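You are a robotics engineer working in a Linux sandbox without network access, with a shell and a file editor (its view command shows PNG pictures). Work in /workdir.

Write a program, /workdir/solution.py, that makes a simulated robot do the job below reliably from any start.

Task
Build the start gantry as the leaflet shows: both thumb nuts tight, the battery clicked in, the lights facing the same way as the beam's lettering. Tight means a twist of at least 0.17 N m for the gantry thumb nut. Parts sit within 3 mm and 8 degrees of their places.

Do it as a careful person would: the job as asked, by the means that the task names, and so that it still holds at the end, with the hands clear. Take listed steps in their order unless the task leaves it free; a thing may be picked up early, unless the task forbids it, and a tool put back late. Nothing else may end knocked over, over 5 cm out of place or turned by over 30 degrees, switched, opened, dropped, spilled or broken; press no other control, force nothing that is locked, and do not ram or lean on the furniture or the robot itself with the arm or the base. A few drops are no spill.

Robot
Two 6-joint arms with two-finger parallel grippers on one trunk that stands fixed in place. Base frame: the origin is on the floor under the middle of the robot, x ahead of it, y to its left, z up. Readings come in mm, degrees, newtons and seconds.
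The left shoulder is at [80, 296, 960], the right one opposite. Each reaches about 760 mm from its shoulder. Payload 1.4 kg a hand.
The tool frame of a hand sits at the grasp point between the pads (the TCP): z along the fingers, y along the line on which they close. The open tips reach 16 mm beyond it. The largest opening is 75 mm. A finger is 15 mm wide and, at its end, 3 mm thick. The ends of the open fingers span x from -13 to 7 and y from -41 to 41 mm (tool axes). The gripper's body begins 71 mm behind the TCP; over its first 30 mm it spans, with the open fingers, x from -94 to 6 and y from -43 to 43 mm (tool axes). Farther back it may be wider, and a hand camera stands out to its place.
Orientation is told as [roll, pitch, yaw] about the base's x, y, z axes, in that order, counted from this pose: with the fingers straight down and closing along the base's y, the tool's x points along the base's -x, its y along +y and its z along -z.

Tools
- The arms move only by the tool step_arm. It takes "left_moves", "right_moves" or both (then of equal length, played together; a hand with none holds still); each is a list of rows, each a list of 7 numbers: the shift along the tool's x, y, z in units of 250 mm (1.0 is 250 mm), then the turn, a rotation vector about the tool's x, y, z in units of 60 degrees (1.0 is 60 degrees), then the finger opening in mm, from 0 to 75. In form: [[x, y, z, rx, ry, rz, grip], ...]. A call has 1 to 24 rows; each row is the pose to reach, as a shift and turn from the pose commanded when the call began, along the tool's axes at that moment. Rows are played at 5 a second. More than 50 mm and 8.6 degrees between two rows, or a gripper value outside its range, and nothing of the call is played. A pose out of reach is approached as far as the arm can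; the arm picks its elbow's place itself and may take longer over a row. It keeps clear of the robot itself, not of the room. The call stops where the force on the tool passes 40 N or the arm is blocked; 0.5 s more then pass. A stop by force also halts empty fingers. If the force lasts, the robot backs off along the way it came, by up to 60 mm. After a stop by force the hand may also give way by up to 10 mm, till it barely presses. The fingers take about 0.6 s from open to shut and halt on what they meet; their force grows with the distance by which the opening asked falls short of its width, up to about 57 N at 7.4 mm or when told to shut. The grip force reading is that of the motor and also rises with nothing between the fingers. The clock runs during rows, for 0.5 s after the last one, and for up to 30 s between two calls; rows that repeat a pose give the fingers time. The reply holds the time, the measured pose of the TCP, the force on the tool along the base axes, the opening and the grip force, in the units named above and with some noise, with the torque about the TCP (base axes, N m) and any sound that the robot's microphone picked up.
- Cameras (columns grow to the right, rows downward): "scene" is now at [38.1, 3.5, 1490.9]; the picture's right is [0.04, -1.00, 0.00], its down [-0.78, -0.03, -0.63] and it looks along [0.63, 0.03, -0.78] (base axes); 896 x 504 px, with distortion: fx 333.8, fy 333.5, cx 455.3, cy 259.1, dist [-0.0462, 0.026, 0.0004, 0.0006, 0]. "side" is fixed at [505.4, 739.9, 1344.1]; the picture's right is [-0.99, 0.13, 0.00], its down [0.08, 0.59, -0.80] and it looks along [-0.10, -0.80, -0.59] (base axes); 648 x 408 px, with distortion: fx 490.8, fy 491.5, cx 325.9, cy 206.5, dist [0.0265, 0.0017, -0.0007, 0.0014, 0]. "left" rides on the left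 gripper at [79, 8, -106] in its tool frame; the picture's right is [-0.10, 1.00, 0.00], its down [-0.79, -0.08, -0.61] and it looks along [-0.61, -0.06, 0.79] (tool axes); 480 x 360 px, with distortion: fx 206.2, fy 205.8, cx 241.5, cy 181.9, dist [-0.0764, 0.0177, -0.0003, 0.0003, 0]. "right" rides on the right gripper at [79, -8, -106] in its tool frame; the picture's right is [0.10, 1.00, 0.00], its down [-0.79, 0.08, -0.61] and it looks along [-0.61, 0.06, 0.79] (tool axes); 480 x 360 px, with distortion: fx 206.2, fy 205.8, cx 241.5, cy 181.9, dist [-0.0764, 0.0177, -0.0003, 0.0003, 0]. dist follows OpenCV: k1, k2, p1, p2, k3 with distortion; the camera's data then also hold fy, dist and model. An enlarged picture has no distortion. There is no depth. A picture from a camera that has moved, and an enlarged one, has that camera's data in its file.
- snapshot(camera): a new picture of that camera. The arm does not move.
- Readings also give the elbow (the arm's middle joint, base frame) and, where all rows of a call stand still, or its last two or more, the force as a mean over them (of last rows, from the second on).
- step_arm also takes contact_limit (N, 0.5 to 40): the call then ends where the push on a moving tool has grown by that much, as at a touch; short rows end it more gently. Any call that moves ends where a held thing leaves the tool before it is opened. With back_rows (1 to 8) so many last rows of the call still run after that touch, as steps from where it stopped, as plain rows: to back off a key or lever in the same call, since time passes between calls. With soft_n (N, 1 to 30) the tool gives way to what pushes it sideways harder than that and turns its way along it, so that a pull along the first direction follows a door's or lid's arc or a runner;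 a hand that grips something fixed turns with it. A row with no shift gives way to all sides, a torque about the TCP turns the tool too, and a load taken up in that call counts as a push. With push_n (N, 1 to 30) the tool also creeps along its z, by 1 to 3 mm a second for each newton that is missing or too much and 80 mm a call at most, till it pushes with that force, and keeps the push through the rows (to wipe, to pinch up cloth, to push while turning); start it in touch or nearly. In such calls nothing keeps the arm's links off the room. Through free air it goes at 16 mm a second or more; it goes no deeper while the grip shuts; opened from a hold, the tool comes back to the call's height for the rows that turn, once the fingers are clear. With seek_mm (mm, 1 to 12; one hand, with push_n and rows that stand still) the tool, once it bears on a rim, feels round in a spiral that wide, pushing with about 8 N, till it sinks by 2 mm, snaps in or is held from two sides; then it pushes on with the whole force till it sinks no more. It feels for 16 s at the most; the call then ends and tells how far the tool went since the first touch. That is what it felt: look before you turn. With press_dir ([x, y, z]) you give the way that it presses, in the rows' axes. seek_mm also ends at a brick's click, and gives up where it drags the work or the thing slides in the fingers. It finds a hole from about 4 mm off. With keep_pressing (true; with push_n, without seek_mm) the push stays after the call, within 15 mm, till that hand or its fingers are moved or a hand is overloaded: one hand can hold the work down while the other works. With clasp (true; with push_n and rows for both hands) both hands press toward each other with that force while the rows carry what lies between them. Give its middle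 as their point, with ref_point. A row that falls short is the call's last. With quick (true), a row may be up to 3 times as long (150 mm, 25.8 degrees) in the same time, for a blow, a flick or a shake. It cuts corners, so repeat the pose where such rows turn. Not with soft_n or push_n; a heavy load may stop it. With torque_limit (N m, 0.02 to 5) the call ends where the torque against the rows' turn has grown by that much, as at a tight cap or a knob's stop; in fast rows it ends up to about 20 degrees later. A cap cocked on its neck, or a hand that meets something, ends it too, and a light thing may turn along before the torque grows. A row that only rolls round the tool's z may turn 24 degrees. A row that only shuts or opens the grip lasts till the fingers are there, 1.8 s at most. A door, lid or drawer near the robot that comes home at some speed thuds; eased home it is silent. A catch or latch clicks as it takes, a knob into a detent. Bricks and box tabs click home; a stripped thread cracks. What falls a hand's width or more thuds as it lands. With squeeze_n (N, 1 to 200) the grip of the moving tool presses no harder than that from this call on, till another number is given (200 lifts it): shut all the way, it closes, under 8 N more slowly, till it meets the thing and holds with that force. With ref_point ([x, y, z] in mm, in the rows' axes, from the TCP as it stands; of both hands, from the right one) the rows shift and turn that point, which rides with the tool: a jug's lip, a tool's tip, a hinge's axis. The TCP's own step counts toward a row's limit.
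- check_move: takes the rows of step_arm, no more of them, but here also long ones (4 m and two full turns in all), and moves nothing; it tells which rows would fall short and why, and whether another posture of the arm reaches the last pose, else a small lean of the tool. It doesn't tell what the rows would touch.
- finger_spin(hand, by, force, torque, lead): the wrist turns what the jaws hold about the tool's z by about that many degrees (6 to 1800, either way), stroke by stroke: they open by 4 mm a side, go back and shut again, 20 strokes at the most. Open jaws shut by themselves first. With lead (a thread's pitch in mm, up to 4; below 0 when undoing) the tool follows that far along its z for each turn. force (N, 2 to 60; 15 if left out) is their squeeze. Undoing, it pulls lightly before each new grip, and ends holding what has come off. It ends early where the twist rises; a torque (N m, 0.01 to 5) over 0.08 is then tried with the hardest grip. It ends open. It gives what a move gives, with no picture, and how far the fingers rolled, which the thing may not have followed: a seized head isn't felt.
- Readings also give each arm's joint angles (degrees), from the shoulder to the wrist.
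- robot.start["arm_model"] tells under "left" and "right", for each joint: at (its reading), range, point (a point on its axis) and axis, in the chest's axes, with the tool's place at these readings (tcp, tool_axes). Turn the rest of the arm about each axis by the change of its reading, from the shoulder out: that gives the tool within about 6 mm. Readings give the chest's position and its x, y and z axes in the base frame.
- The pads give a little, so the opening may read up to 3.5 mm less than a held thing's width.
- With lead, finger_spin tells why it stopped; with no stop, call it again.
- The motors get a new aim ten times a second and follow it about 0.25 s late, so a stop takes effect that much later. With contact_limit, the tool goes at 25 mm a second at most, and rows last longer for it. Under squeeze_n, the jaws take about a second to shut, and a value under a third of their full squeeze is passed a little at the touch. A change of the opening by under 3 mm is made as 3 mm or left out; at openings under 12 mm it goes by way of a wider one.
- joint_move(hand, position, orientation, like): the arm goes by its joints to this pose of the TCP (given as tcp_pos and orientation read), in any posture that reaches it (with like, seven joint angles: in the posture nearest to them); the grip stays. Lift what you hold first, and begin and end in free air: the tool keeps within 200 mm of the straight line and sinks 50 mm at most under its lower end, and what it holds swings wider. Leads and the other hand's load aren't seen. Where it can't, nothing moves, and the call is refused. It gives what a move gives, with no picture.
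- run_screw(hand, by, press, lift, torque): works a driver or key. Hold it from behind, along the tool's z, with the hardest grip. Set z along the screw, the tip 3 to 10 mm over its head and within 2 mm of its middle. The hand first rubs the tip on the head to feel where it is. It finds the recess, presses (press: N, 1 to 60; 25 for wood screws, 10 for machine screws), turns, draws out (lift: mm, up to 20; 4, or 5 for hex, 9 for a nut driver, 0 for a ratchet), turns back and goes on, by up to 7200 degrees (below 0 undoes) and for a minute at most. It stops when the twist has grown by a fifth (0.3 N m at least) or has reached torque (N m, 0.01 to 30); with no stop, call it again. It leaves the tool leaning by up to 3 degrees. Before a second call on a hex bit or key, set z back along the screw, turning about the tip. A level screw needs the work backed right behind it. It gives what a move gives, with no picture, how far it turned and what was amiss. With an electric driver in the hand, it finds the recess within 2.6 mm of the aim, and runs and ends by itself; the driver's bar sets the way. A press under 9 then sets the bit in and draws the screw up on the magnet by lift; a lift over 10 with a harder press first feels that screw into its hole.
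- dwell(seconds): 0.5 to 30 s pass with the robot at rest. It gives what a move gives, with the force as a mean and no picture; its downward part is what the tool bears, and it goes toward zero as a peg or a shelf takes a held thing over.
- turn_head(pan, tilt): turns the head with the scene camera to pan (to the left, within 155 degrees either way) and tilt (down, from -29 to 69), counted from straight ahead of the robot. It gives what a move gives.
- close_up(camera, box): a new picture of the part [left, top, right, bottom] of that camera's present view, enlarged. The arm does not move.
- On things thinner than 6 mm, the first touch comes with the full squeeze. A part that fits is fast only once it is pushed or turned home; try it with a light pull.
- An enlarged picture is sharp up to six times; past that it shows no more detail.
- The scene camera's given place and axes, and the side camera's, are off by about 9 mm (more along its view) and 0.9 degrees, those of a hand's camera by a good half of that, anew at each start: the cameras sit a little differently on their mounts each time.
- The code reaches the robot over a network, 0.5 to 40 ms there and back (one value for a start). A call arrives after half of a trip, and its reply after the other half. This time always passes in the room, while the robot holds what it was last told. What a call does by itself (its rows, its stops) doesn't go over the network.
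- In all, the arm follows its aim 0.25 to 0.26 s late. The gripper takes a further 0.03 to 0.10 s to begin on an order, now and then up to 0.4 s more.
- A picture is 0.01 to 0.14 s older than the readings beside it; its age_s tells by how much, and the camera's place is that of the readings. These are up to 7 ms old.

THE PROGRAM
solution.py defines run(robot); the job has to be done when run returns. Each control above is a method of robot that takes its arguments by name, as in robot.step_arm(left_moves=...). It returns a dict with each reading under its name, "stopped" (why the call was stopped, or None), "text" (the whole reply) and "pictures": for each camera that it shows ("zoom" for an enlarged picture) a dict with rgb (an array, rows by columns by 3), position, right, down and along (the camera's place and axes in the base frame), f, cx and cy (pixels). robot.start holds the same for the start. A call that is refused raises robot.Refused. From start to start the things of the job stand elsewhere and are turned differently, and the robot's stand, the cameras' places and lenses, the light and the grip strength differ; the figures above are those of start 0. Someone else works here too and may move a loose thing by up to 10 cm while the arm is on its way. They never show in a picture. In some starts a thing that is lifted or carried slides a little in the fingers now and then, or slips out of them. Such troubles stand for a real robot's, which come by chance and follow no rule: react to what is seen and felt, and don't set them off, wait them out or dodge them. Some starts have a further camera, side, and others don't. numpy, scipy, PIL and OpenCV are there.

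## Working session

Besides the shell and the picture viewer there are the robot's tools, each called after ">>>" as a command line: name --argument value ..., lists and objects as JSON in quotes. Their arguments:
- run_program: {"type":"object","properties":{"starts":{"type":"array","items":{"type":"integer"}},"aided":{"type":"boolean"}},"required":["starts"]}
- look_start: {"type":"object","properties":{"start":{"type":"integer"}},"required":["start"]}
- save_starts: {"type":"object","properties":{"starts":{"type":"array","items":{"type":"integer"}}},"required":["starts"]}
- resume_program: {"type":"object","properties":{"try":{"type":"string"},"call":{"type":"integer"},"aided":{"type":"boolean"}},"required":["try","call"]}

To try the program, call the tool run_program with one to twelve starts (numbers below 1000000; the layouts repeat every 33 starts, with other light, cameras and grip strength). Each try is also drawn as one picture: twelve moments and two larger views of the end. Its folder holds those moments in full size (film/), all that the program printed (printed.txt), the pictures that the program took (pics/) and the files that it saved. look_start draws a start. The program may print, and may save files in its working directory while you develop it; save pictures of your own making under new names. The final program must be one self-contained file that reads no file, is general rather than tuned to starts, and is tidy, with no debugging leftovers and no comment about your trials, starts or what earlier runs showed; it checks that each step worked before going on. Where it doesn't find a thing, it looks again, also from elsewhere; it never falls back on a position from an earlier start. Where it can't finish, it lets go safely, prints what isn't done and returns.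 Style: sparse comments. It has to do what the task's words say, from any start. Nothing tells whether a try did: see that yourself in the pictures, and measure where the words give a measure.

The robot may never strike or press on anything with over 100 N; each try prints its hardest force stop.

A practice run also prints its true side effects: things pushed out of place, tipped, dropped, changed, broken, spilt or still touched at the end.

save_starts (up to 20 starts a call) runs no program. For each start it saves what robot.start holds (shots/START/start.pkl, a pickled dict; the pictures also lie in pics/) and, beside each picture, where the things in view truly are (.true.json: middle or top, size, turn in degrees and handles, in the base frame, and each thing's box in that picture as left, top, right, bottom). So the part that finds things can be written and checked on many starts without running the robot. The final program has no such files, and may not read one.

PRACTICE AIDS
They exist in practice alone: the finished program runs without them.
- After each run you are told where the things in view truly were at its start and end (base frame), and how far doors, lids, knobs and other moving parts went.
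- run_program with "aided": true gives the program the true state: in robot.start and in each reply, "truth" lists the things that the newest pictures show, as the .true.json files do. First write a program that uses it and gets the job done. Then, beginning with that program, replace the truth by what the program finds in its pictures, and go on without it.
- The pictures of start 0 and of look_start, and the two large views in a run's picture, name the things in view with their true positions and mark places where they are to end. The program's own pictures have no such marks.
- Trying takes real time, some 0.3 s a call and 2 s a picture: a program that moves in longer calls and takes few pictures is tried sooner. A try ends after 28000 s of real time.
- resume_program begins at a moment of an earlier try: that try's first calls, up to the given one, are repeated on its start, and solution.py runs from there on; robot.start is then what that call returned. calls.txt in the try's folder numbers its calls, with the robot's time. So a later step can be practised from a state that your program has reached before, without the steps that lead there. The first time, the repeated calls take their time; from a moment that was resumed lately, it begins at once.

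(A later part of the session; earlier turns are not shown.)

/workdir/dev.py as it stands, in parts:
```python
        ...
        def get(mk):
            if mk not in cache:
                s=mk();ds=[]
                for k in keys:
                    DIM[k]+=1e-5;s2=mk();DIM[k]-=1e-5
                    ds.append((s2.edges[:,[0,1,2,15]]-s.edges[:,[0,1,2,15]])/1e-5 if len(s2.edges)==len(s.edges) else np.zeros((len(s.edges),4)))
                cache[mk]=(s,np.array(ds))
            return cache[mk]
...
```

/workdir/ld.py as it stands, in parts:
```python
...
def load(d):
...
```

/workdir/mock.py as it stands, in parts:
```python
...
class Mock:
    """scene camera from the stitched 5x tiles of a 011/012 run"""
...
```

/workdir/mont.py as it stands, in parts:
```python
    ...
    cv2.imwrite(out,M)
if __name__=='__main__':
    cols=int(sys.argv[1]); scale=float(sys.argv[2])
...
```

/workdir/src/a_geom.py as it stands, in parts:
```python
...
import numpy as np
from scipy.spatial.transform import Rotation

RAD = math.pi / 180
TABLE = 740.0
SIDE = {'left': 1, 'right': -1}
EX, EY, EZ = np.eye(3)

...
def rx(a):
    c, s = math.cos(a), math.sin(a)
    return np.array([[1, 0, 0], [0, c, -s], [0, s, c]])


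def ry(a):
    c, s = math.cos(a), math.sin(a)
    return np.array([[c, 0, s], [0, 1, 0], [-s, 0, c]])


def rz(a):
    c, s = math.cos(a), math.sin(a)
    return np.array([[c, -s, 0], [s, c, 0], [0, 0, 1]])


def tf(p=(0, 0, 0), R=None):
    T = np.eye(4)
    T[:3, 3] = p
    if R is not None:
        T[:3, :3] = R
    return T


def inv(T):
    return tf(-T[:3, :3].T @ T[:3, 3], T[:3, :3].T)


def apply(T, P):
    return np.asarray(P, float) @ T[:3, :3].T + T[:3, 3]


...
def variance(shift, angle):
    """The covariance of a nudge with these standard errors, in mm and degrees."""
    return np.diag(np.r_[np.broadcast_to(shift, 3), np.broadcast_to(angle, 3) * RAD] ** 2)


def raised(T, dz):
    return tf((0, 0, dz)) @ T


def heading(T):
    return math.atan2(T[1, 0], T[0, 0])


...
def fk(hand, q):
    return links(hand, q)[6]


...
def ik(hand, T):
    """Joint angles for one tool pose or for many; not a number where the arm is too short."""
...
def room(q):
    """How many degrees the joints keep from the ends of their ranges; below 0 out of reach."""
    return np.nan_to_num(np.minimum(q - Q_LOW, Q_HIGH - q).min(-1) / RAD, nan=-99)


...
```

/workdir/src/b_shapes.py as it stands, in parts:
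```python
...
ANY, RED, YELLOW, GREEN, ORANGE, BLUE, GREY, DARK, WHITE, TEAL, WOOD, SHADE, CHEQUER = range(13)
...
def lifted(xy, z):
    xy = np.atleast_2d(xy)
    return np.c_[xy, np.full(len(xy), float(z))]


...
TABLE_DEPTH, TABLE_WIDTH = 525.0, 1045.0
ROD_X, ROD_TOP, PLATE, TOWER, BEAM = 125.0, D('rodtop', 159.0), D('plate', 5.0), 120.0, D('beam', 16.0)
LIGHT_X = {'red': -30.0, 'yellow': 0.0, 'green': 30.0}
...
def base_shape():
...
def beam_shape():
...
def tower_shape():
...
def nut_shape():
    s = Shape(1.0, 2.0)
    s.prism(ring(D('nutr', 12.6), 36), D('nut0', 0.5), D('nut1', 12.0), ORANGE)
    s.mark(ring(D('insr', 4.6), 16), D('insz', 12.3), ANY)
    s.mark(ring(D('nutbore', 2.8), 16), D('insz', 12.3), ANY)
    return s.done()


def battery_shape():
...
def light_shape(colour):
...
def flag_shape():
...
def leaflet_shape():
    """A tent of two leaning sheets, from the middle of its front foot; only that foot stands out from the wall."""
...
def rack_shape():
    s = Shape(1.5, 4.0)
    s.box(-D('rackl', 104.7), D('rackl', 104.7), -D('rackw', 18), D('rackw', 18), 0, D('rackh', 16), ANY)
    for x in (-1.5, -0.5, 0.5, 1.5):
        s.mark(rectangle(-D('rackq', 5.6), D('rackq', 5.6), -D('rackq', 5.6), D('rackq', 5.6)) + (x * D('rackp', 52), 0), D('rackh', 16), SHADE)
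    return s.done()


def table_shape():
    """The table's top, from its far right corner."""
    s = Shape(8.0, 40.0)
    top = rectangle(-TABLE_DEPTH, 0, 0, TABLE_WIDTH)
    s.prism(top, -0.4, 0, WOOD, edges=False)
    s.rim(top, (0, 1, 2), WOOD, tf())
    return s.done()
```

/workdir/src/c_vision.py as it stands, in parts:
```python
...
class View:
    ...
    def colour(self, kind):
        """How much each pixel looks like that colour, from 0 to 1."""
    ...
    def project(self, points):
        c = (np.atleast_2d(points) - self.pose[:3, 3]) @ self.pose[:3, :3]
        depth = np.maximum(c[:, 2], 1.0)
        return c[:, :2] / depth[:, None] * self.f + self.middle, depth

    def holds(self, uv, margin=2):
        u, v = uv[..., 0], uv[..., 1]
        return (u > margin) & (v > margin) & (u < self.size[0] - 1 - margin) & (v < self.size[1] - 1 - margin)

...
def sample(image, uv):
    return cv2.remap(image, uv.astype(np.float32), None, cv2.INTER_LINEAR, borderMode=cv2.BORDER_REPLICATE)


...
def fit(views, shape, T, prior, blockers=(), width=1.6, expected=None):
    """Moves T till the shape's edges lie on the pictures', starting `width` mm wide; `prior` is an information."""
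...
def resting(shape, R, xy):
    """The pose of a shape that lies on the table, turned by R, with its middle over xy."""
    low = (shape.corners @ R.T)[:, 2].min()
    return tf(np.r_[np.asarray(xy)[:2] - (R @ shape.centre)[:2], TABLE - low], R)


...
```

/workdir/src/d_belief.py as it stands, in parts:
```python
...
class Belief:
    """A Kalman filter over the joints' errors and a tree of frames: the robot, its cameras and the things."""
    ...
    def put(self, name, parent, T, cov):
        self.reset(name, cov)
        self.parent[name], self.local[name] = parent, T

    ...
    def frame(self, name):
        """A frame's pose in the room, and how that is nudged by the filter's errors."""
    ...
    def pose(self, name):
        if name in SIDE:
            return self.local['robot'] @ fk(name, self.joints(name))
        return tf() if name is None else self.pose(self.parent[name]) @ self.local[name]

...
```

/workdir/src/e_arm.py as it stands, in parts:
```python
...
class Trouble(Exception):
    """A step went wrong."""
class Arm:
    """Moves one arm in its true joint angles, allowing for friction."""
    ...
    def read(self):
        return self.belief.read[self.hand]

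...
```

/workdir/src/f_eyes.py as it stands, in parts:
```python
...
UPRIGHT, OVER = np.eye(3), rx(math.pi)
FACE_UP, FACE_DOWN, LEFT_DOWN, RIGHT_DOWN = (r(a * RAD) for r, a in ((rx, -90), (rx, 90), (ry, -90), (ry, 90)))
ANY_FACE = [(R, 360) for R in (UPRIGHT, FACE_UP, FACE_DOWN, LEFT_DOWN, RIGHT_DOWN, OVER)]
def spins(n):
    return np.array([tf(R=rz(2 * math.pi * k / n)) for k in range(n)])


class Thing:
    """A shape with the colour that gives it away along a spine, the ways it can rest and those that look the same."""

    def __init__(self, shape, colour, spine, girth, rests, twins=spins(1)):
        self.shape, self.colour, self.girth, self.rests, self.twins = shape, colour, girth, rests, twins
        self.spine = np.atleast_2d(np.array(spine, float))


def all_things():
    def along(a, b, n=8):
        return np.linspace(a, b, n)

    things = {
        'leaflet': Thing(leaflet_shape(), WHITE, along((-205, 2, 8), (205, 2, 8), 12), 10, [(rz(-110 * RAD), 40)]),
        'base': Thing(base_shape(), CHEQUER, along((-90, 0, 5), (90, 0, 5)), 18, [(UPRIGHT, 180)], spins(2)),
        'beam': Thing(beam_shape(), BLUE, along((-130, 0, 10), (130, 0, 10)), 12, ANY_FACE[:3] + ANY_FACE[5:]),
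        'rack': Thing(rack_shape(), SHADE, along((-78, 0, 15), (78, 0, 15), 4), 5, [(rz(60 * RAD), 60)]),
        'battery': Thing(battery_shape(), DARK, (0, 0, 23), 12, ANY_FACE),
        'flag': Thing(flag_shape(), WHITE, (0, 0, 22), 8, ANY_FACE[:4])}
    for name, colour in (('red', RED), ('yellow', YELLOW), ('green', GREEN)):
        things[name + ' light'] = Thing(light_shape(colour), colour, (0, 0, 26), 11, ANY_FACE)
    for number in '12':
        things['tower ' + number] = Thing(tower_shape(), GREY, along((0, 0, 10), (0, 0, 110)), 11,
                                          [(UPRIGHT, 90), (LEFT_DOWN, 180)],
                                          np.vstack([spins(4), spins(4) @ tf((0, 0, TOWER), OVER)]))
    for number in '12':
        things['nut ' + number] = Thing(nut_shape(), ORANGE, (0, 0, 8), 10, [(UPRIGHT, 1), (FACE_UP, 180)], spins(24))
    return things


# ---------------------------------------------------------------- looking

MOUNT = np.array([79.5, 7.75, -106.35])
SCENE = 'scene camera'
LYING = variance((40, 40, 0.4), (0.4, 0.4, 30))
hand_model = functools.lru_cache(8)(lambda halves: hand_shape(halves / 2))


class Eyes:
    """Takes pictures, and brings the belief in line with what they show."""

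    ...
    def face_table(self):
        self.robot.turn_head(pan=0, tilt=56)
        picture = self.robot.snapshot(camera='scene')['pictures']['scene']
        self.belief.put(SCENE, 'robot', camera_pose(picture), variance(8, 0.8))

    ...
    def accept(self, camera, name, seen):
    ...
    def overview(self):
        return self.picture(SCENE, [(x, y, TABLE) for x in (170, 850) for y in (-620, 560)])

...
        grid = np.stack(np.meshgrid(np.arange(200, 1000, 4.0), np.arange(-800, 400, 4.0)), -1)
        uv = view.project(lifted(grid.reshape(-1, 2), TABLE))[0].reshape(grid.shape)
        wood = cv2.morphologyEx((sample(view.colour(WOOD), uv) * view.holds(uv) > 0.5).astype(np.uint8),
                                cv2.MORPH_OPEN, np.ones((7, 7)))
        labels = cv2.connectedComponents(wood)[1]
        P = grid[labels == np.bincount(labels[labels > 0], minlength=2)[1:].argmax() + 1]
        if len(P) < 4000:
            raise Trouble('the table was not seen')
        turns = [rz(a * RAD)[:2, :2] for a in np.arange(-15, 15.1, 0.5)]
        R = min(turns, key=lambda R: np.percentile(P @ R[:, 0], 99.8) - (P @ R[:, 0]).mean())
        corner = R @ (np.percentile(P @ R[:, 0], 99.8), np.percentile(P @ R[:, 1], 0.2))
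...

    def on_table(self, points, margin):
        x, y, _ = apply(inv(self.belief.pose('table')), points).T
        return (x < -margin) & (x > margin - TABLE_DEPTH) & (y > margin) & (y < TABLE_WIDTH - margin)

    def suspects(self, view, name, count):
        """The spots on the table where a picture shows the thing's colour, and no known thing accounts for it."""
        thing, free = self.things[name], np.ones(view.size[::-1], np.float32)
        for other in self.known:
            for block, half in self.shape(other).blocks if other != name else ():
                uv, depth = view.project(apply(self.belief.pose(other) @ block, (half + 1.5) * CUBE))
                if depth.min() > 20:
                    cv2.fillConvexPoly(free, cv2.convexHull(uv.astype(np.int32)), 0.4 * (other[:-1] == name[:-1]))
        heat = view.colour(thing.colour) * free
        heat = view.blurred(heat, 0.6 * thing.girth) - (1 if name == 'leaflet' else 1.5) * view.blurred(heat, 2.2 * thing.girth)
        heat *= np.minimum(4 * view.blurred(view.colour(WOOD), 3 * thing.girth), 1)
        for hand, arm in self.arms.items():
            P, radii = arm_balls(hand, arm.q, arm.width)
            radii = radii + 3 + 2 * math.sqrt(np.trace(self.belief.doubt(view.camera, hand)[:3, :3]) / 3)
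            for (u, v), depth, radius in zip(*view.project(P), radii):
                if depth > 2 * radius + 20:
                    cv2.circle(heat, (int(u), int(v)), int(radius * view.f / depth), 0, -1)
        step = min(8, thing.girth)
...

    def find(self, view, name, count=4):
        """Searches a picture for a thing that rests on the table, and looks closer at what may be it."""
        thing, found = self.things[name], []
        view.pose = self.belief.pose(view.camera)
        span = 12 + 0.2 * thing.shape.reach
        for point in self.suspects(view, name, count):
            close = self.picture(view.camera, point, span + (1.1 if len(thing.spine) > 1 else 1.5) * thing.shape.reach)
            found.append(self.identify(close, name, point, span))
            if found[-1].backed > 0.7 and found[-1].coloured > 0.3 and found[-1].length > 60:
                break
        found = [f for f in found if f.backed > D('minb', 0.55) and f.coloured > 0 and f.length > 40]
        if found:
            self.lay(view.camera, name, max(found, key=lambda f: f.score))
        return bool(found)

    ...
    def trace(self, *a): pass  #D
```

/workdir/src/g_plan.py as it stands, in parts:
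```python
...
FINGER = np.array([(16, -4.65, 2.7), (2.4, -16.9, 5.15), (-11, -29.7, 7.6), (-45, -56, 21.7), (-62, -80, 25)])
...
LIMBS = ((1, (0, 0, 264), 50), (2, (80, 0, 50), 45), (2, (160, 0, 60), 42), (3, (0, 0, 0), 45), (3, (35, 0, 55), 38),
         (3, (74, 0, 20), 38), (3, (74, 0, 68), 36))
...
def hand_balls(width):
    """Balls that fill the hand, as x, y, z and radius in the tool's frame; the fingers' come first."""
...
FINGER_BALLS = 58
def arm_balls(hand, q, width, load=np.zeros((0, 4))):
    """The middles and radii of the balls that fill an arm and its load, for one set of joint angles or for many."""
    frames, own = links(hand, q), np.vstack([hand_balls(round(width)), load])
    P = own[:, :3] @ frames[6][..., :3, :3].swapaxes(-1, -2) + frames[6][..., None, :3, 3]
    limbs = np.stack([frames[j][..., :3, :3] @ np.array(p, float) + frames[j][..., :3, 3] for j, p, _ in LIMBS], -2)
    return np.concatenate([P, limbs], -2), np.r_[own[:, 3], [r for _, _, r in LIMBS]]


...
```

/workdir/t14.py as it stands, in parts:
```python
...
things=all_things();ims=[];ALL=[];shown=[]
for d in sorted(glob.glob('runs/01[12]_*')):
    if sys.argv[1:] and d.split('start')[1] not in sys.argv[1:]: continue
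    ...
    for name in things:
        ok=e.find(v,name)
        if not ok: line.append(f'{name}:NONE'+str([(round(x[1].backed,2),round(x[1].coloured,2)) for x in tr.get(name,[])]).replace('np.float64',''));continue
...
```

View /workdir/v/m.png

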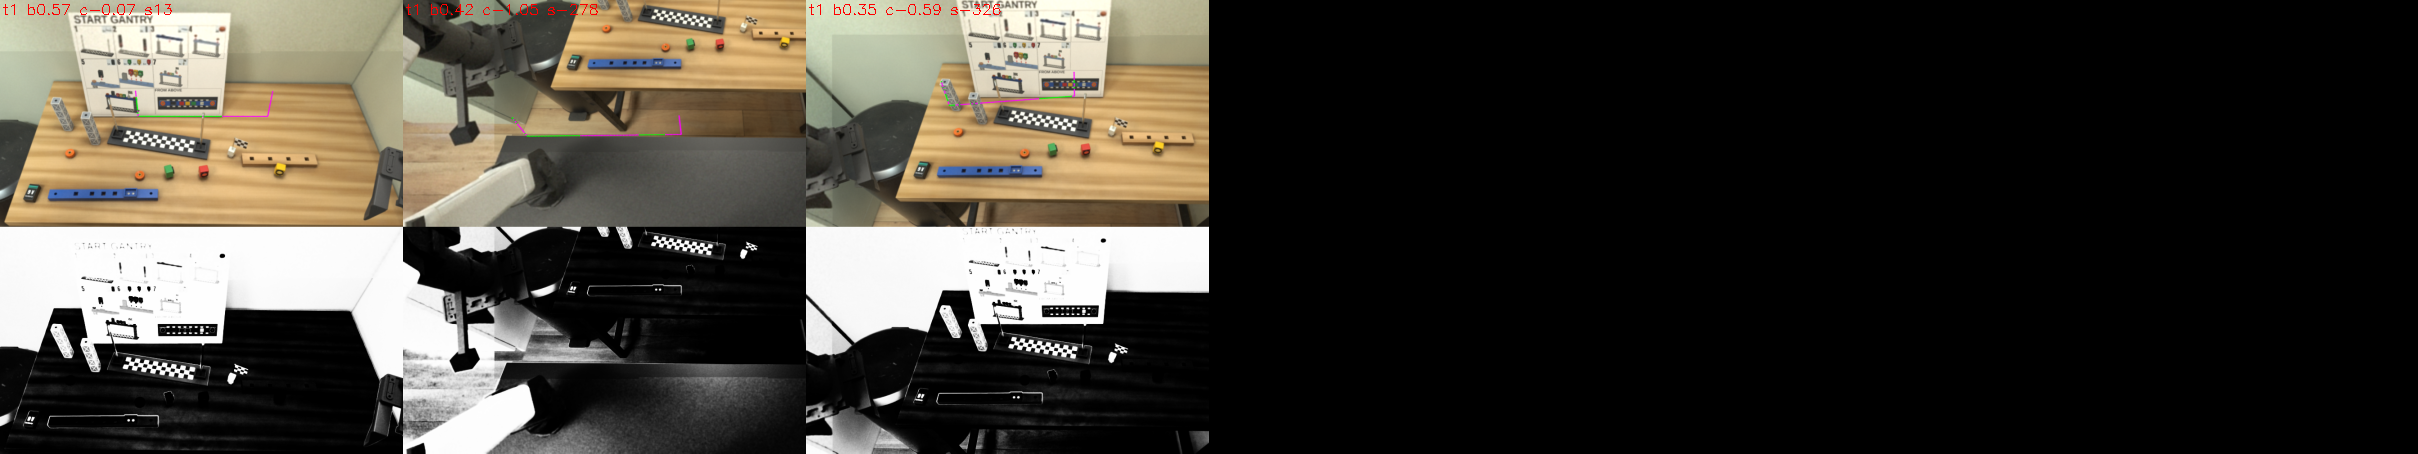

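```bash
cd /workdir && sed -i 's/along((-205, 2, 8), (205, 2, 8), 12), 10,/along((-180, 13, 45), (180, 13, 45)), 45,/' src/f_eyes.py && cat > t15.py <<'E'
from mock import *
things=all_things()
for d in sorted(glob.glob('runs/01[12]_*')):
    r=Mock(d);b=Belief();A={h:Arm(r,b,h) for h in SIDE};e=Eyes(r,b,A,things);e.face_table();v=e.overview();e.find_table(v);tr=[]
    e.trace=lambda views,name,best,bl,tried=():tr.append(round(best.backed,2))
    p=e.suspects(v,'leaflet',1)[0];ok=e.find(v,'leaflet')
    T=inv(b.pose('table'))@b.pose('leaflet') if ok else tf()
    print(d[-2:],np.array(tr),apply(inv(b.pose('leaflet')),p) if ok else '',T[:2,3],round(heading(T)/RAD),'table',b.pose('table')[:2,3],round(heading(b.pose('table'))/RAD))
E
python3 t15.py
```

```text
t1 [0.61 0.6  0.6  0.65]  [0. 0.] 0 table [ 899.03 -532.73] 13
t2 [0.63 0.43 0.29 0.59] [-60.35  64.85  45.02] [-176.88  473.7 ] -87 table [ 748.59 -594.2 ] 0
10 [0.9] [ 2.27 94.35 44.97] [-164.81  654.14] -91 table [ 809.08 -593.43] 1
11 [0.64 0.53 0.18 0.15] [-66.92  76.85  45.02] [-155.11  517.42] -87 table [ 814.04 -531.81] 1
12 [0.64 0.28 0.4  0.6 ]  [0. 0.] 0 table [ 805.99 -591.82] 0
13 [0.62 0.38 0.51 0.62] [-69.14  59.6   45.01] [-156.92  531.35] -88 table [ 796.42 -529.3 ] 0
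14 [0.64 0.64 0.22 0.24]  [0. 0.] 0 table [ 851.22 -611.73] -1
18 [0.9] [-12.03  78.45  44.95] [-156.98  614.78] -89 table [ 711.98 -579.53] 0
20 [0.63 0.08 0.03 0.05] [-33.58  49.24  45.  ] [-152.97  583.23] -89 table [ 699.98 -650.93] -1
24 [0.62 0.44 0.21 0.65] [114.51  67.86  44.95] [-175.29  665.98] -89 table [ 853.15 -648.66] 0
27 [0.9] [ 3.67 81.26 44.98] [-177.53  617.63] -90 table [ 793.74 -607.52] -1
t3 [0.62 0.62 0.35 0.32] [-64.91  69.49  45.02] [-156.33  560.81] -90 table [ 849.76 -603.58] -1
31 [0.  0.  0.  0.5]  [0. 0.] 0 table [ 787.02 -506.84] 13
t6 [0.9] [-2.61 60.45 44.99] [-156.05  620.39] -89 table [ 761.01 -541.72] 1
```

```bash
cd /workdir && python3 - <<'E'
s=open('src/f_eyes.py').read()
a=s.index("    def find_table(self, view):");b=s.index("    def on_table(")
s=s[:a]+'''    def find_table(self, view):
        """Finds the table by its far edge and right end, and the leaflet by the notch that it makes in that edge."""
        grid = np.stack(np.meshgrid(np.arange(200, 1000, 4.0), np.arange(-800, 600, 4.0)), -1)
        uv = view.project(lifted(grid.reshape(-1, 2), TABLE))[0].reshape(grid.shape)
        wood = cv2.morphologyEx((sample(view.colour(WOOD), uv) * view.holds(uv) > 0.5).astype(np.uint8),
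                                cv2.MORPH_OPEN, np.ones((5, 5)))
        labels = cv2.connectedComponents(wood)[1]
        top = labels == np.bincount(labels[labels > 0], minlength=2)[1:].argmax() + 1
        if top.sum() < 4000:
            raise Trouble('the table was not seen')
        edge = np.array([row[on][-1] for row, on in zip(grid, top) if on.any()])
        R = max((rz(a * RAD)[:2, :2] for a in np.arange(-15, 15.1, 0.5)),
                key=lambda R: np.exp(-abs(edge @ R[:, 0] - np.percentile(edge @ R[:, 0], 88)) / 5).sum())
        corner = R @ (np.percentile(edge @ R[:, 0], 88), np.percentile(grid[top] @ R[:, 1], 0.3))
        T = tf(np.r_[corner, TABLE], rz(heading(R)))
        seen = fit([view], table_shape(), T, np.linalg.inv(variance((15, 15, 4), (0.4, 0.4, 2))), (), 16)
        self.trace([view], 'table', seen, ())  #D
        self.belief.put('table', None, T, variance((40, 40, 0.1), (0.01, 0.01, 10)))
        self.accept(SCENE, 'table', seen._replace(information=np.linalg.inv(variance((4, 4, 8), (2, 2, 0.5)))))
        depth, along = ((edge - corner) @ R).T
        notch = (depth < -70) & (depth > -300) & (along > 60) & (along < TABLE_WIDTH - 60)
        if notch.sum() > 40:
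            self.find(view, 'leaflet', [np.r_[np.median(edge[notch], axis=0), TABLE]])

'''+s[b:]
s=s.replace("WHITE, along((-180, 13, 45), (180, 13, 45)), 45,","WHITE, along((-210, 0, 0), (210, 0, 0)), 10,")
s=s.replace("(1 if name == 'leaflet' else 1.5) *","1.5 *")
s=s.replace("def find(self, view, name, count=4):","def find(self, view, name, points=None):").replace("for point in self.suspects(view, name, count):","for point in points or self.suspects(view, name, 4):")
open('src/f_eyes.py','w').write(s)
s=open('t15.py').read().replace("e.find_table(v);tr=[]","tr=[]").replace("p=e.suspects(v,'leaflet',1)[0];ok=e.find(v,'leaflet')","e.find_table(v);ok='leaflet' in e.known").replace("apply(inv(b.pose('leaflet')),p) if ok else '',","")
open('t15.py','w').write(s)
s=open('t14.py').read().replace("ok=e.find(v,name)","ok=name in e.known or e.find(v,name)");open('t14.py','w').write(s)
E
python3 t15.py
```

```text
t1 [0.6  0.86] [-168.25  674.51] -89 table [ 841.3  -591.56] 0
t2 [0.57 0.9 ] [-184.97  547.09] -87 table [ 746.46 -594.78] 0
10 [0.6 0.9] [-164.78  654.12] -91 table [ 808.45 -593.64] 1
11 [0.63 0.89] [-173.14  587.08] -86 table [ 807.37 -539.58] 1
12 [0.57 0.9 ] [-171.93  584.98] -89 table [ 803.92 -593.02] 0
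13 [0.63 0.9 ] [-164.72  603.28] -88 table [ 793.76 -533.48] 0
14 [0.61 0.9 ] [-173.97  610.12] -84 table [ 849.52 -616.73] -1
18 [0.57 0.9 ] [-156.97  614.8 ] -89 table [ 711.65 -579.9 ] 0
20 [0.52 0.9 ] [-154.51  610.41] -89 table [ 697.43 -646.67] -1
24 [0.56 0.89] [-182.81  572.04] -89 table [ 849.66 -650.28] 0
27 [0.59 0.9 ] [-177.46  617.74] -90 table [ 793.46 -607.8 ] -1
t3 [0.6 0.9] [-162.59  633.47] -89 table [ 847.11 -607.12] -1
31 [0.62 0.62] [-177.85  534.58] -88 table [ 752.01 -540.31] 0
t6 [0.63 0.9 ] [-156.01  620.36] -89 table [ 760.29 -542.21] 1
```

```bash
cd /workdir
cat >> src/g_plan.py <<'E'


ROBOT_BLOCKS = [(tf((-75, 0, 446)), np.array([225, 400, 447.0])), (tf((-20, 0, 1250)), np.array([90, 110, 360.0]))]


def block_distance(P, T, half):
    d = abs((P - T[:3, 3]) @ T[:3, :3]) - half
    d, inside = np.maximum(d, 0), np.minimum(np.maximum(np.maximum(d[..., 0], d[..., 1]), d[..., 2]), 0)
    return np.sqrt(np.einsum('...i,...i', d, d)) + inside


def shape_balls(shape, T):
    """Balls that hold a shape's blocks, in the frame in which it has the pose T."""
    balls = []
    for B, half in shape.blocks:
        pitch = max(np.sort(half)[1], 6) if np.sort(half)[0] > 4 else 6
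        counts = np.maximum(np.round(half / pitch), 1).astype(int)
        cells = itertools.product(*(((np.arange(n) + 0.5) / n * 2 - 1) * h for n, h in zip(counts, half)))
        balls += [np.r_[apply(T @ B, p), 0.8 * np.linalg.norm(half / counts)] for p in cells]
    return np.array(balls)


class World:
    """What one arm has to keep clear of, in the robot's frame."""

    def __init__(self, eyes, hand, ignore=()):
        belief, other = eyes.belief, eyes.arms[OTHER[hand]]
        self.hand, self.back = hand, inv(belief.pose('robot'))
        self.table = self.back @ belief.pose('table')
        self.other = arm_balls(other.hand, other.q, other.width)
        self.things = []
        for name in eyes.known:
            if name not in ignore:
                shape, T = eyes.shape(name), self.back @ belief.pose(name)
                corners = apply(T, shape.corners)
                self.things.append((corners.min(0), corners.max(0), 5 * (name == 'leaflet'),
                                    [(T @ B, half) for B, half in shape.blocks]))

    def clearance(self, q, width, load=np.zeros((0, 4)), enough=25):
        """For each set of joint angles, the millimetres to spare; the fingers need least and may go near the table."""
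        P, radii = arm_balls(self.hand, q, width, load)
        radii = radii + np.r_[[0] * FINGER_BALLS, [4] * (len(radii) - FINGER_BALLS - len(LIMBS) - len(load)),
                              [0] * len(load), [8] * len(LIMBS)]
        x, y, z = np.moveaxis((P - self.table[:3, 3]) @ self.table[:3, :3], -1, 0)
        z = z - radii
        z[:, :FINGER_BALLS] = np.minimum(5 * z[:, :FINGER_BALLS] - 6, z[:, :FINGER_BALLS] + 6)
        spare = np.minimum(np.minimum(np.minimum(-x, y) - radii - 5, z), enough).ravel()
        P, radii = P.reshape(-1, 3), np.tile(radii, len(q))
        x, y, z, span = *P.T, radii + enough
        robot = [((-300, -400, 0), (150, 400, 1600), 8, ROBOT_BLOCKS)]
        for lo, hi, margin, blocks in self.things + robot:
            near = np.nonzero((z - span < hi[2]) & (x - span < hi[0]) & (x + span > lo[0]) & (y - span < hi[1])
                              & (y + span > lo[1]))[0]
            for T, half in blocks if len(near) else ():
                spare[near] = np.minimum(spare[near], block_distance(P[near], T, half) - radii[near] - margin)
        Q, sizes = self.other
        near = np.nonzero((y - span < Q[:, 1].max() + 70) & (y + span > Q[:, 1].min() - 70))[0]
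        if len(near):
            spare[near] = np.minimum(spare[near], (cdist(P[near], Q[::2]) - sizes[::2]).min(1) - radii[near] - 20)
        return spare.reshape(len(q), -1).min(1)

    def cost(self, poses, width, rise=30, rough=False):
        """What it costs to hold the tool at each pose, to back out of it and to rise from it; infinite if it can't."""
        poses = self.back @ poses
        cost, left = np.full(len(poses), np.inf), np.nonzero(poses[:, 2, 2] < 0.3)[0]
        moves = [(0, 0)] + [(40, 0), (0, rise), (20, 0), (0, rise / 3), (0, rise * 2 / 3)][:0 if rough else 3 + 2 * (rise > 50)]
        joints, spare, angles = np.full(len(poses), 99.0), np.full(len(poses), 12.0), []
        for back, up in moves:
            angles.append(np.zeros((len(poses), 6)))
            angles[-1][left] = ik(self.hand, raised(poses[left], up) @ tf((0, 0, -back)))
            joints[left] = np.minimum(joints[left], room(angles[-1][left]) - 5 * rough)
            left = left[joints[left] > 2.5]
        for q in angles if not rough else ():
            if len(left):
                spare[left] = np.minimum(spare[left], self.clearance(q[left], width, enough=12))
                left = left[spare[left] > 0.8]
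        cost[left] = 5 / (joints[left] - 1) + 3 / spare[left] + 0.5 * (1 + poses[left, 2, 2])
        return cost

    def route(self, start, end, width, load=np.zeros((0, 4))):
        """Joint angles to pass on a clear way between two postures."""
        ends = self.clearance(np.array([start, end]), width, load)
        places = fk(self.hand, np.array([start, end]))[:, :3, 3]

        def shortfall(q):
            away = cdist(fk(self.hand, q)[:, :3, 3], places) + 60 * cdist(q, [start, end])
            return np.minimum((ends - 1.5 - 0.1 * abs(ends) + 0.14 * away).min(1), 20) - self.clearance(q, width, load)

        def clear(a, b):
            return shortfall(np.linspace(a, b, 3 + int(np.abs(b - a) @ JOINT_ARMS / 22))[1:-1]).max() <= 0

        if clear(start, end):
            return [end]
        random = np.random.default_rng(0)
        trees = [[[start]], [[end]]]
        for spread in np.geomspace(0.12, 0.9, 14):
            share = random.uniform(-0.1, 1.1, (40, 1)).clip(0, 1)
            vias = start + share * (end - start) + spread * (random.normal(size=(40, 6)) * (0.5, 0.5, 0.6, 1, 0.7, 0.8)
                                                             - (0, 0.5, 0.3, -0.6, 0, 0))
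            vias = vias[room(vias) > 1]
            vias = vias[shortfall(vias) <= -2] if len(vias) else vias
            for via in sorted(vias, key=lambda v: (abs(v - start) + abs(v - end)) @ JOINT_ARMS)[:10]:
                joined = []
                for tree in trees:
                    nearest = sorted(tree[1:], key=lambda path: abs(path[-1] - via) @ JOINT_ARMS)[:2]
                    joined += [path for path in [next((p for p in tree[:1] + nearest if clear(p[-1], via)), None)] if path]
                    if joined and joined[-1][0] is tree[0][0]:
                        tree.append(joined[-1] + [via])
                if len(joined) == 2:
                    return joined[0][1:] + [via] + joined[1][::-1]
        raise Trouble(f'no clear way was found for the {self.hand} arm')


JOINT_ARMS = np.array([450, 450, 400, 250, 170, 110.0])


# ---------------------------------------------------------------- grasps

OPENING = 14
PAD = np.array([(x, 0, z) for z in np.arange(-13, 16, 2.0) for x in np.arange(-29.5, 6, 2.0)
                if x > np.interp(z, FINGER[::-1, 0], FINGER[::-1, 1])])


class Grasps:
    """The ways to pinch a thing: the tool's pose in its frame, the width between the fingers, and a cost."""

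    def __init__(self, thing):
        found = []
        for axis, low, high, points in thing.pinches:
            width, flat = high[axis] - low[axis], [k for k in range(3) if k != axis]
            signs = (1,) if len(thing.twins) > 1 else (1, -1)
            for sign, angle, point, depth in itertools.product(signs, range(0, 360, 15), points, (11, 7, 2, -5)):
                y = sign * np.eye(3)[axis]
                R = np.c_[np.cross(y, -EZ), y, -EZ] @ ry(angle * RAD)
                G = tf(point, R) @ tf((min(0, 0.3 * depth - 2.5) * -1, 0, -depth))
                on = apply(G, PAD)[:, flat]
                area = 4 * ((on > np.array(low)[flat]) & (on < np.array(high)[flat])).all(1).sum()
                if area >= 60 and self.fits(thing.shape, G, width):
                    found.append((G, width, 90 / min(area, 320)))
        self.poses, self.widths, self.costs = (np.array(a) for a in zip(*found))

    @staticmethod
    def fits(shape, G, width):
        for opening, back, least in ((0, 0, -0.5), (OPENING, 0, 2), (OPENING, 15, 2), (OPENING, 30, 2)):
            balls = hand_balls(round(width + opening))
            P = apply(G @ tf((0, 0, -back)), balls[:, :3])
            radii = balls[:, 3] + 4 * (np.arange(len(balls)) >= FINGER_BALLS)
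            if min((block_distance(P, T, half) - radii).min() for T, half in shape.blocks) < least:
                return False
        return True

    def table(self, world, poses, rise=30, only=None, rough=False):
        """The cost of each grasp on the thing at each of these poses."""
        cost = np.full((len(poses), len(self.poses)), np.inf)
        for width in np.unique(self.widths):
            which = np.nonzero((self.widths == width) & (True if only is None else only))[0]
            tools = (np.array(poses)[:, None] @ self.poses[which]).reshape(-1, 4, 4)
            cost[:, which] = world.cost(tools, width + OPENING, rise, rough).reshape(len(poses), -1)
        return cost

    def above_table(self, T):
        """Which grasps keep the hand above the table."""
        balls = hand_balls(40)
        tools = T @ self.poses
        return (tools[:, 2, :3] @ balls[:, :3].T + tools[:, 2, 3:] - balls[:, 3]).min(1) > TABLE + 1.2


def plan(worlds, thing, grasps, start, goals, rise, spots):
    """The first move that leads to a goal: hand, grasp, the twin that it takes, and where to put the thing down first."""
    twins = start @ thing.twins
    picks = {hand: grasps.table(world, twins) + grasps.costs for hand, world in worlds.items()}
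    first = np.array([picks[hand].min(0) for hand in worlds])
    last = np.array([grasps.table(world, goals, rise).min(0) for world in worlds.values()])
    if not (np.isfinite(first).any() and np.isfinite(last).any()):
        return None

    def move(cost, stop):
        h, g = np.unravel_index(cost.argmin(), cost.shape)
        hand = list(worlds)[h]
        return Move(hand, g, thing.twins[picks[hand][:, g].argmin()], stop, cost.min())

    best = move(first + last, None)
    if best.cost < first.min() + last.min() + REGRASP:
        return best
    stops, extra, costs = [], [], []
    for (R, period), tippy in zip(thing.rests, thing.tippy):
        if tippy < np.inf:
            poses = [resting(thing.shape, rz(yaw * RAD) @ R, xy) for xy in spots for yaw in range(0, period, 30)]
            twins = np.array(poses)[:, None] @ thing.twins
            rough = [[grasps.table(world, twins[:, k], only=grasps.above_table(twins[0, k]), rough=True)
                      for k in range(len(thing.twins))] for world in worlds.values()]
            stops, extra, costs = stops + poses, extra + [tippy] * len(poses), costs + [np.min(rough, axis=1)]
    if not stops:
        return best if np.isfinite(best.cost) else None
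    costs, extra, checked = np.concatenate(costs, axis=1), np.array(extra) + REGRASP, set()
    for _ in range(80):
        onward, then = last, []
        for _ in range(2):
            then.append((costs + (onward + grasps.costs)[:, None]).min((0, 2)) + extra)
            onward = np.minimum(last, (costs + then[-1][:, None]).min(1))
        total = costs + first[:, None] + then[-1][:, None]
        n = total.min((0, 2)).argmin()
        if total.min() >= best.cost:
            break
        h, g = np.unravel_index((costs[:, n] + onward + grasps.costs).argmin(), last.shape)
        unchecked = ({n} | ({(costs[h, :, g] + then[0]).argmin()} if onward[h, g] < last[h, g] else set())) - checked
        if not unchecked:
            return move(total[:, n], stops[n])
        for k in unchecked:
            costs[:, k] = [grasps.table(world, stops[k] @ thing.twins).min(0) for world in worlds.values()]
        checked |= unchecked
    return best if np.isfinite(best.cost) else None


REGRASP = 2.0
Move = collections.namedtuple('Move', 'hand grasp twin stop cost')
E
python3 - <<'E'
s=open('/workdir/src/a_geom.py').read()
s=s.replace("from scipy.spatial.transform","from scipy.spatial.distance import cdist\nfrom scipy.spatial.transform").replace("EX, EY, EZ =","OTHER = {'left': 'right', 'right': 'left'}\nEX, EY, EZ =")
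open('/workdir/src/a_geom.py','w').write(s)
s=open('/workdir/src/f_eyes.py').read()
a=s.index("class Thing:");b=s.index("# ---------------------------------------------------------------- looking")
s=s[:a]+'''class Thing:
    """A shape with what is needed to find it and to handle it.

    Its colour shows along a spine of some girth. `rests` pairs each tilt in which it can lie with the turn that
    repeats it, `tippy` is the cost of putting it down so, and `twins` are the turns that leave it looking the same.
    A pinch is an axis, the two corners of the block that the fingers take, and the points to take it at.
    """

    def __init__(self, shape, colour, spine, girth, rests, pinches=(), twins=spins(1), tippy=(0,) * 6):
        self.shape, self.colour, self.girth, self.rests = shape, colour, girth, rests
        self.pinches, self.twins, self.tippy = pinches, twins, tippy
        self.spine = np.atleast_2d(np.array(spine, float))


def all_things():
    def along(a, b, n=8):
        return np.linspace(a, b, n)

    never = np.inf
    things = {
        'leaflet': Thing(leaflet_shape(), WHITE, along((-210, 0, 0), (210, 0, 0)), 10, [(rz(-110 * RAD), 40)]),
        'base': Thing(base_shape(), CHEQUER, along((-90, 0, 5), (90, 0, 5)), 18, [(UPRIGHT, 180)], twins=spins(2)),
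        'beam': Thing(beam_shape(), BLUE, along((-130, 0, 10), (130, 0, 10)), 12, ANY_FACE[:3] + ANY_FACE[5:],
                      [(1, (-50, -13, 0), (50, 13, 16), [(-2, 0, 8)]), (2, (-50, -13, 0), (50, 13, 16), [(-13, 0, 8)])],
                      tippy=(0, 0, 0, never)),
        'rack': Thing(rack_shape(), SHADE, along((-78, 0, 16), (78, 0, 16), 4), 5, [(rz(60 * RAD), 60)], twins=spins(2)),
        'battery': Thing(battery_shape(), DARK, (0, 0, 23), 12, ANY_FACE[1:] + ANY_FACE[:1],
                         [(axis, (-12, -7.5, 1), (12, 7.5, 45), [(0, 0, 24), (0, 0, 36)]) for axis in (0, 1)],
                         tippy=(0, never, 0.5, 0.5, never, 0.2)),
        'flag': Thing(flag_shape(), WHITE, (0, 0, 22), 8, ANY_FACE[:4],
                      [(axis, (-8, -8, 13), (8, 8, 33), [(0, 0, 25)]) for axis in (0, 1)], tippy=(2, 0, 0, never))}
    for name, colour in (('red', RED), ('yellow', YELLOW), ('green', GREEN)):
        things[name + ' light'] = Thing(light_shape(colour), colour, (0, 0, 26), 11, ANY_FACE,
                                        [(0, (-11, -9, 13), (11, 9, 39), [(0, 0, 29)]),
                                         (1, (-9, -12, 17), (9, 9, 37), [(0, -1.5, 29)])], tippy=(1, 0, 0.3, 0, 0, 0))
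    for number in '12':
        things['tower ' + number] = Thing(
            tower_shape(), GREY, along((0, 0, 10), (0, 0, 110)), 11, [(UPRIGHT, 90), (LEFT_DOWN, 180)],
            [(1, (-12, -11, 0), (12, 11, 120), [(0, 0, 108), (0, 0, 92), (0, 0, 70)])],
            np.vstack([spins(4), spins(4) @ tf((0, 0, TOWER), OVER)]), (0, never))
    for number in '12':
        things['nut ' + number] = Thing(nut_shape(), ORANGE, (0, 0, 8), 10, [(UPRIGHT, 1), (FACE_UP, 180)],
                                        [(1, (-5, -11.6, 0), (5, 11.6, 12), [(0, 0, 6.5)])], spins(24), (0, never))
    return things


'''+s[b:]
open('/workdir/src/f_eyes.py','w').write(s)
s=open('/workdir/src/g_plan.py').read()
s=s.replace("width, flat = high[axis] - low[axis],","width, flat = high[axis] - low[axis] + 2,").replace("tf((min(0, 0.3 * depth - 2.5) * -1, 0, -depth))","tf((max(0, 2.5 - 0.3 * depth), 0, -depth))")
s=s.replace("""                R = np.c_[np.cross(y, -EZ), y, -EZ] @ ry(angle * RAD)
""","""                z = -np.eye(3)[flat[1]]
                R = np.c_[np.cross(y, z), y, z] @ ry(angle * RAD)
""")
open('/workdir/src/g_plan.py','w').write(s)
s=open('/workdir/src/f_eyes.py').read()
s=s.replace("[(1, (-50, -13, 0), (50, 13, 16), [(-2, 0, 8)]), (2, (-50, -13, 0), (50, 13, 16), [(-13, 0, 8)])]","[(axis, (-50, -12, 1), (50, 12, 15), [(x, 0, 8)]) for axis, x in ((1, -2), (2, -13))]")
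s=s.replace("A pinch is an axis, the two corners of the block that the fingers take,","A pinch is an axis, two corners 1 mm inside the block that the fingers take,")
open('/workdir/src/f_eyes.py','w').write(s)
E
cat > t16.py <<'E'
# offline planning test on true layouts
from mock import *
things=all_things();t0=time.time();GR={}
for n,t in things.items():
    if t.pinches: GR[n]=GR.get(n[:-1]+'1') or (GR.get('red light') if 'light' in n else None) or Grasps(t)
print({n:len(g.poses) for n,g in GR.items()},round(time.time()-t0,1))
PARK=lambda h:np.array([22*SIDE[h],-25,30,70,0,0])*RAD
class FA:
    def __init__(s,h): s.hand=h;s.q=PARK(h);s.width=75
class FE:
    def __init__(s,th,table):
        s.belief=Belief();s.arms={h:FA(h) for h in SIDE};s.known=[];s.belief.put('table',None,table,np.eye(6))
        for n,T in th.items(): s.belief.put(n,None,T,np.eye(6));s.known.append(n)
    def shape(s,n): return things[n].shape
def layout(s):
    f=f'v/layout{s}.pkl'
    if not os.path.exists(f):
        d=glob.glob(f'runs/01[12]_start{s}')[0];r=Mock(d);b=Belief();A={h:Arm(r,b,h) for h in SIDE};e=Eyes(r,b,A,things);e.face_table();v=e.overview();e.find_table(v)
        for n in things: n in e.known or e.find(v,n)
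        pickle.dump(({n:b.pose(n) for n in e.known},b.pose('table')),open(f,'wb'))
    return pickle.load(open(f,'rb'))
def desc(T): return f"tilt{math.degrees(math.acos(np.clip(-T[2,2],-1,1))):.0f}"
if __name__=='__main__':
  for s in sys.argv[1:]:
    e=FE(*layout(s));b=e.belief;B=b.pose('base');out=[]
    if apply(B,(100,0,0))[1]<B[1,3]: B=B@tf(R=rz(math.pi))
    BM=B@tf((0,0,125));Bm=b.pose('beam');BM=BM if BM[:2,0]@Bm[:2,0]>0 else BM@tf(R=rz(math.pi))
    seq=[('tower 1',B@tf((-125,0,5)),165),('tower 2',B@tf((125,0,5)),165),('beam',BM,45),('nut 1',B@tf((-125,0,157)),12),('nut 2',B@tf((125,0,157)),12),('battery',BM@tf((-72,0,16)),20)]+[(c+' light',BM@tf((x,0,4)),25) for c,x in LIGHT_X.items()]+[('flag',BM@tf((72,0,4)),25)]
    for n,G,rise in seq:
        t0=time.time();txt='';th=things[n]
        goals=G@(spins(2) if n=='battery' else th.twins)
        for k in range(4):
            W={h:World(e,h,[n]) for h in SIDE}
            P=np.array([(x,y) for x in range(300,520,30) for y in range(-240,241,40)],float);P3=lifted(P,750)
            free=np.min([block_distance(P3,T,hf) for _,_,_,bl in W['left'].things for T,hf in bl],axis=0);sp=[];sc=np.minimum(free,110)-abs(P[:,1])*.1
            while len(sp)<8 and sc.max()>25: i=sc.argmax();sp.append(P[i]);sc[np.linalg.norm(P-P[i],axis=1)<70]=0
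            m=plan(W,th,GR[n],b.pose(n),goals,rise,sp)
            if m is None: txt+='FAIL';break
            txt+=f"{m.hand[0]}{desc(b.pose(n)@m.twin@GR[n].poses[m.grasp])[4:]}({m.cost:.1f})"
            if m.stop is None: break
            txt+='>';b.local[n]=m.stop
        b.local[n]=G if 'nut' not in n else raised(G,-16);out.append(f'{n[:3]}:{txt}'+(f'[{time.time()-t0:.0f}s]' if time.time()-t0>1.5 else ''))
    print(s,B[:2,3].round(),' '.join(out),flush=True)
E
python3 t16.py 1 2 10 11 12 13 14 18 20 24 27 3 31 6
```

```text
{'beam': 130, 'battery': 768, 'flag': 298, 'red light': 384, 'yellow light': 384, 'green light': 384, 'tower 1': 219, 'tower 2': 219, 'nut 1': 96, 'nut 2': 96} 0.5
1 [573.  72.] tow:l60(1.5) tow:l45(1.3) bea:FAIL nut:FAIL nut:FAIL bat:l16(2.2) red:r30(6.6)>l45(2.5) yel:FAIL gre:FAIL fla:FAIL
2 [481.  33.] tow:l60(1.5) tow:l30(1.2) bea:FAIL nut:FAIL nut:FAIL bat:l15(2.1) red:r15(5.5)>l30(1.5) yel:r30(1.9) gre:r0(5.6)>l30(1.5) fla:r15(7.2)>l30(1.9)
10 [465.   8.] tow:r60(1.6) tow:l30(1.2) bea:FAIL nut:FAIL nut:FAIL bat:l15(5.8)>l15(1.9) red:r45(1.6) yel:r30(1.6) gre:l30(1.6) fla:r45(7.7)>l15(2.0)
11 [542.  91.] tow:l45(1.4) tow:l30(1.3) bea:FAIL nut:FAIL nut:FAIL bat:l16(2.4) red:r15(10.4)>l45(7.1)>l45(2.5) yel:r0(6.5)>l45(2.4) gre:r16(9.4)>l45(5.3)>r30(1.7) fla:r0(14.1)>r45(8.1)>l15(2.1)
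12 [482.  34.] tow:l14(4.7)>r30(1.3) tow:l30(1.2) bea:FAIL nut:FAIL nut:FAIL bat:l15(6.4)>r15(1.8) red:r30(2.1) yel:FAIL gre:r15(5.5)>l30(1.4) fla:r15(7.1)>l15(1.9)
13 [465.  54.] tow:l45(1.4) tow:l30(1.2) bea:l0(6.3)>l15(2.7) nut:FAIL nut:FAIL bat:l16(2.2) red:FAIL yel:l30(1.5) gre:r14(9.4)>l45(6.2)>r30(1.5) fla:l30(1.8)
14 [563.   2.] tow:l61(1.5) tow:l45(1.3) bea:FAIL nut:FAIL nut:FAIL bat:l15(2.1) red:r15(11.3)>l45(7.3)>l45(2.6) yel:r15(5.7)>r45(1.7) gre:r15(5.0)>r30(1.7) fla:r1(13.5)>r45(8.1)>l15(2.1)
18 [424.  -3.] tow:l45(1.5) tow:l30(1.3) bea:l15(2.5) nut:FAIL nut:FAIL bat:FAIL red:r30(5.5)>r30(1.4) yel:r15(7.6)>r30(1.4) gre:r15(9.5)>l45(6.0)>l30(1.5) fla:r15(1.7)
20 [391. -71.] tow:l60(1.6) tow:l30(1.3) bea:r0(2.0) nut:FAIL nut:FAIL bat:l16(4.0) red:r15(2.1) yel:r30(2.4) gre:r30(6.0)>l30(1.4) fla:r0(2.0)
24 [544. -35.] tow:FAIL tow:l45(1.3) bea:FAIL nut:FAIL nut:FAIL bat:l15(2.0) red:l45(2.5) yel:r1(9.7)>l45(6.4)>r45(1.9) gre:r0(5.8)>r45(1.8) fla:r15(7.9)>r45(2.6)
27 [486.  29.] tow:l60(1.5) tow:l30(1.2) bea:FAIL nut:FAIL nut:FAIL bat:FAIL red:r45(1.7) yel:r45(3.0) gre:r45(6.5)>l30(1.5) fla:r15(7.1)>l15(1.8)
3 [624.  34.] tow:r60(1.5) tow:l45(1.3) bea:FAIL nut:FAIL nut:FAIL bat:l3(2.2) red:r15(6.7)>l45(2.7) yel:FAIL gre:FAIL fla:r30(13.6)>l45(8.2)>r15(2.1)
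31 [458.  50.] tow:l45(1.3) tow:l30(1.2) bea:l15(3.7) nut:FAIL nut:FAIL bat:l14(5.9)>r15(1.8) red:r45(2.5) yel:r14(5.4)>l30(1.4) gre:r1(10.4)>l45(7.2)>l30(1.4) fla:r1(14.8)>l45(11.4)>l30(2.0)
6 [513. -59.] tow:r45(1.3) tow:l45(1.3) bea:FAIL nut:FAIL nut:FAIL bat:l14(5.9)>l15(1.8) red:l30(3.8) yel:l15(5.7)>r30(1.6) gre:r30(1.5) fla:r14(5.8)>l15(2.1)
```

```bash
cd /workdir && sed -i 's/\[(0, 0, 6.5)\])\], spins(24)/[(0, 0, 7.6)])], spins(24)/' src/f_eyes.py && cat > t17.py <<'E'
from t16 import *
# feasibility map of seats over base positions (empty table)
def seats(B):
    out={}
    e=FE({'base':B},tf((850,-600,740)));b=e.belief
    def add(n,T): b.put(n,None,T,np.eye(6));e.known.append(n)
    def c(n,goals,rise): return [GR[n].table(World(e,h),goals,rise).min() for h in SIDE]
    for i,x in enumerate((-125,125)): add(f'tower {i+1}',B@tf((x,0,5)))
    BM=B@tf((0,0,125));out['beam']=min(c('beam',BM@spins(2),45));add('beam',BM)
    for i,x in enumerate((-125,125)):
        T=B@tf((x,0,160))@spins(24)@tf(R=rx(math.pi));out[f'spin{i}']=max(int((np.minimum(*[room(ik(h,raised(T,d))) for d in(-12,10)])>2).sum()) for h in SIDE)*15
    add('battery',BM@tf((-72,0,16)));add('red light',BM@tf((-30,0,4)));add('yellow light',BM@tf((0,0,4)))
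    out['green']=min(c('red light',[BM@tf((30,0,4))],25))
    return out
for yaw in (90,70,110):
  for y in (0,70,140):
    print(f'yaw{yaw} y{y}:',' | '.join(f"{x} "+'{beam:.1f} {green:.1f} {spin0} {spin1}'.format(**seats(tf((x,y,740),rz(yaw*RAD)))) for x in (380,420,460,500,540,580,620)))
E
python3 t17.py
```

```text
{'beam': 130, 'battery': 768, 'flag': 298, 'red light': 384, 'yellow light': 384, 'green light': 384, 'tower 1': 219, 'tower 2': 219, 'nut 1': 96, 'nut 2': 96} 0.6
yaw90 y0: 380 0.5 0.5 225 225 | 420 0.5 0.5 240 240 | 460 0.5 0.6 180 180 | 500 0.8 0.6 60 60 | 540 1.1 0.7 0 0 | 580 1.0 0.9 0 0 | 620 1.0 inf 0 0
yaw90 y70: 380 0.5 0.5 240 240 | 420 0.5 0.6 195 225 | 460 0.5 0.6 60 225 | 500 0.6 0.7 0 120 | 540 1.0 0.8 0 0 | 580 1.0 2.1 0 0 | 620 1.0 inf 0 0
yaw90 y140: 380 0.5 0.6 240 240 | 420 0.5 0.6 90 240 | 460 0.6 0.6 15 240 | 500 0.6 0.8 0 165 | 540 1.0 2.1 0 45 | 580 1.0 inf 0 0 | 620 1.0 inf 0 0
yaw70 y0: 380 0.4 0.5 240 240 | 420 0.4 0.6 240 165 | 460 0.5 0.6 225 30 | 500 0.5 0.7 180 0 | 540 1.1 inf 45 0 | 580 1.0 inf 0 0 | 620 1.0 inf 0 0
yaw70 y70: 380 0.4 0.6 240 240 | 420 0.5 0.6 225 240 | 460 0.5 1.2 180 120 | 500 1.0 inf 60 0 | 540 1.0 inf 0 0 | 580 1.0 inf 0 0 | 620 1.0 inf 0 0
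yaw70 y140: 380 0.5 0.7 240 240 | 420 0.5 0.9 240 225 | 460 0.7 1.6 120 135 | 500 1.0 inf 30 30 | 540 1.0 inf 0 0 | 580 1.0 inf 0 0 | 620 1.0 inf 0 0
yaw110 y0: 380 0.4 0.5 240 240 | 420 0.4 0.5 165 240 | 460 0.5 0.5 30 225 | 500 0.5 0.5 0 180 | 540 1.1 0.5 0 45 | 580 1.0 0.6 0 0 | 620 1.0 0.7 0 0
yaw110 y70: 380 0.4 0.5 150 240 | 420 0.4 0.5 45 240 | 460 0.5 0.5 0 240 | 500 0.5 0.5 0 240 | 540 0.5 0.5 0 120 | 580 1.0 0.6 0 15 | 620 1.0 0.7 0 0
yaw110 y140: 380 0.4 0.5 90 240 | 420 0.4 0.5 30 240 | 460 0.5 0.5 0 240 | 500 0.5 0.5 0 240 | 540 0.5 0.6 0 180 | 580 1.0 0.6 0 45 | 620 1.0 0.7 0 0
```

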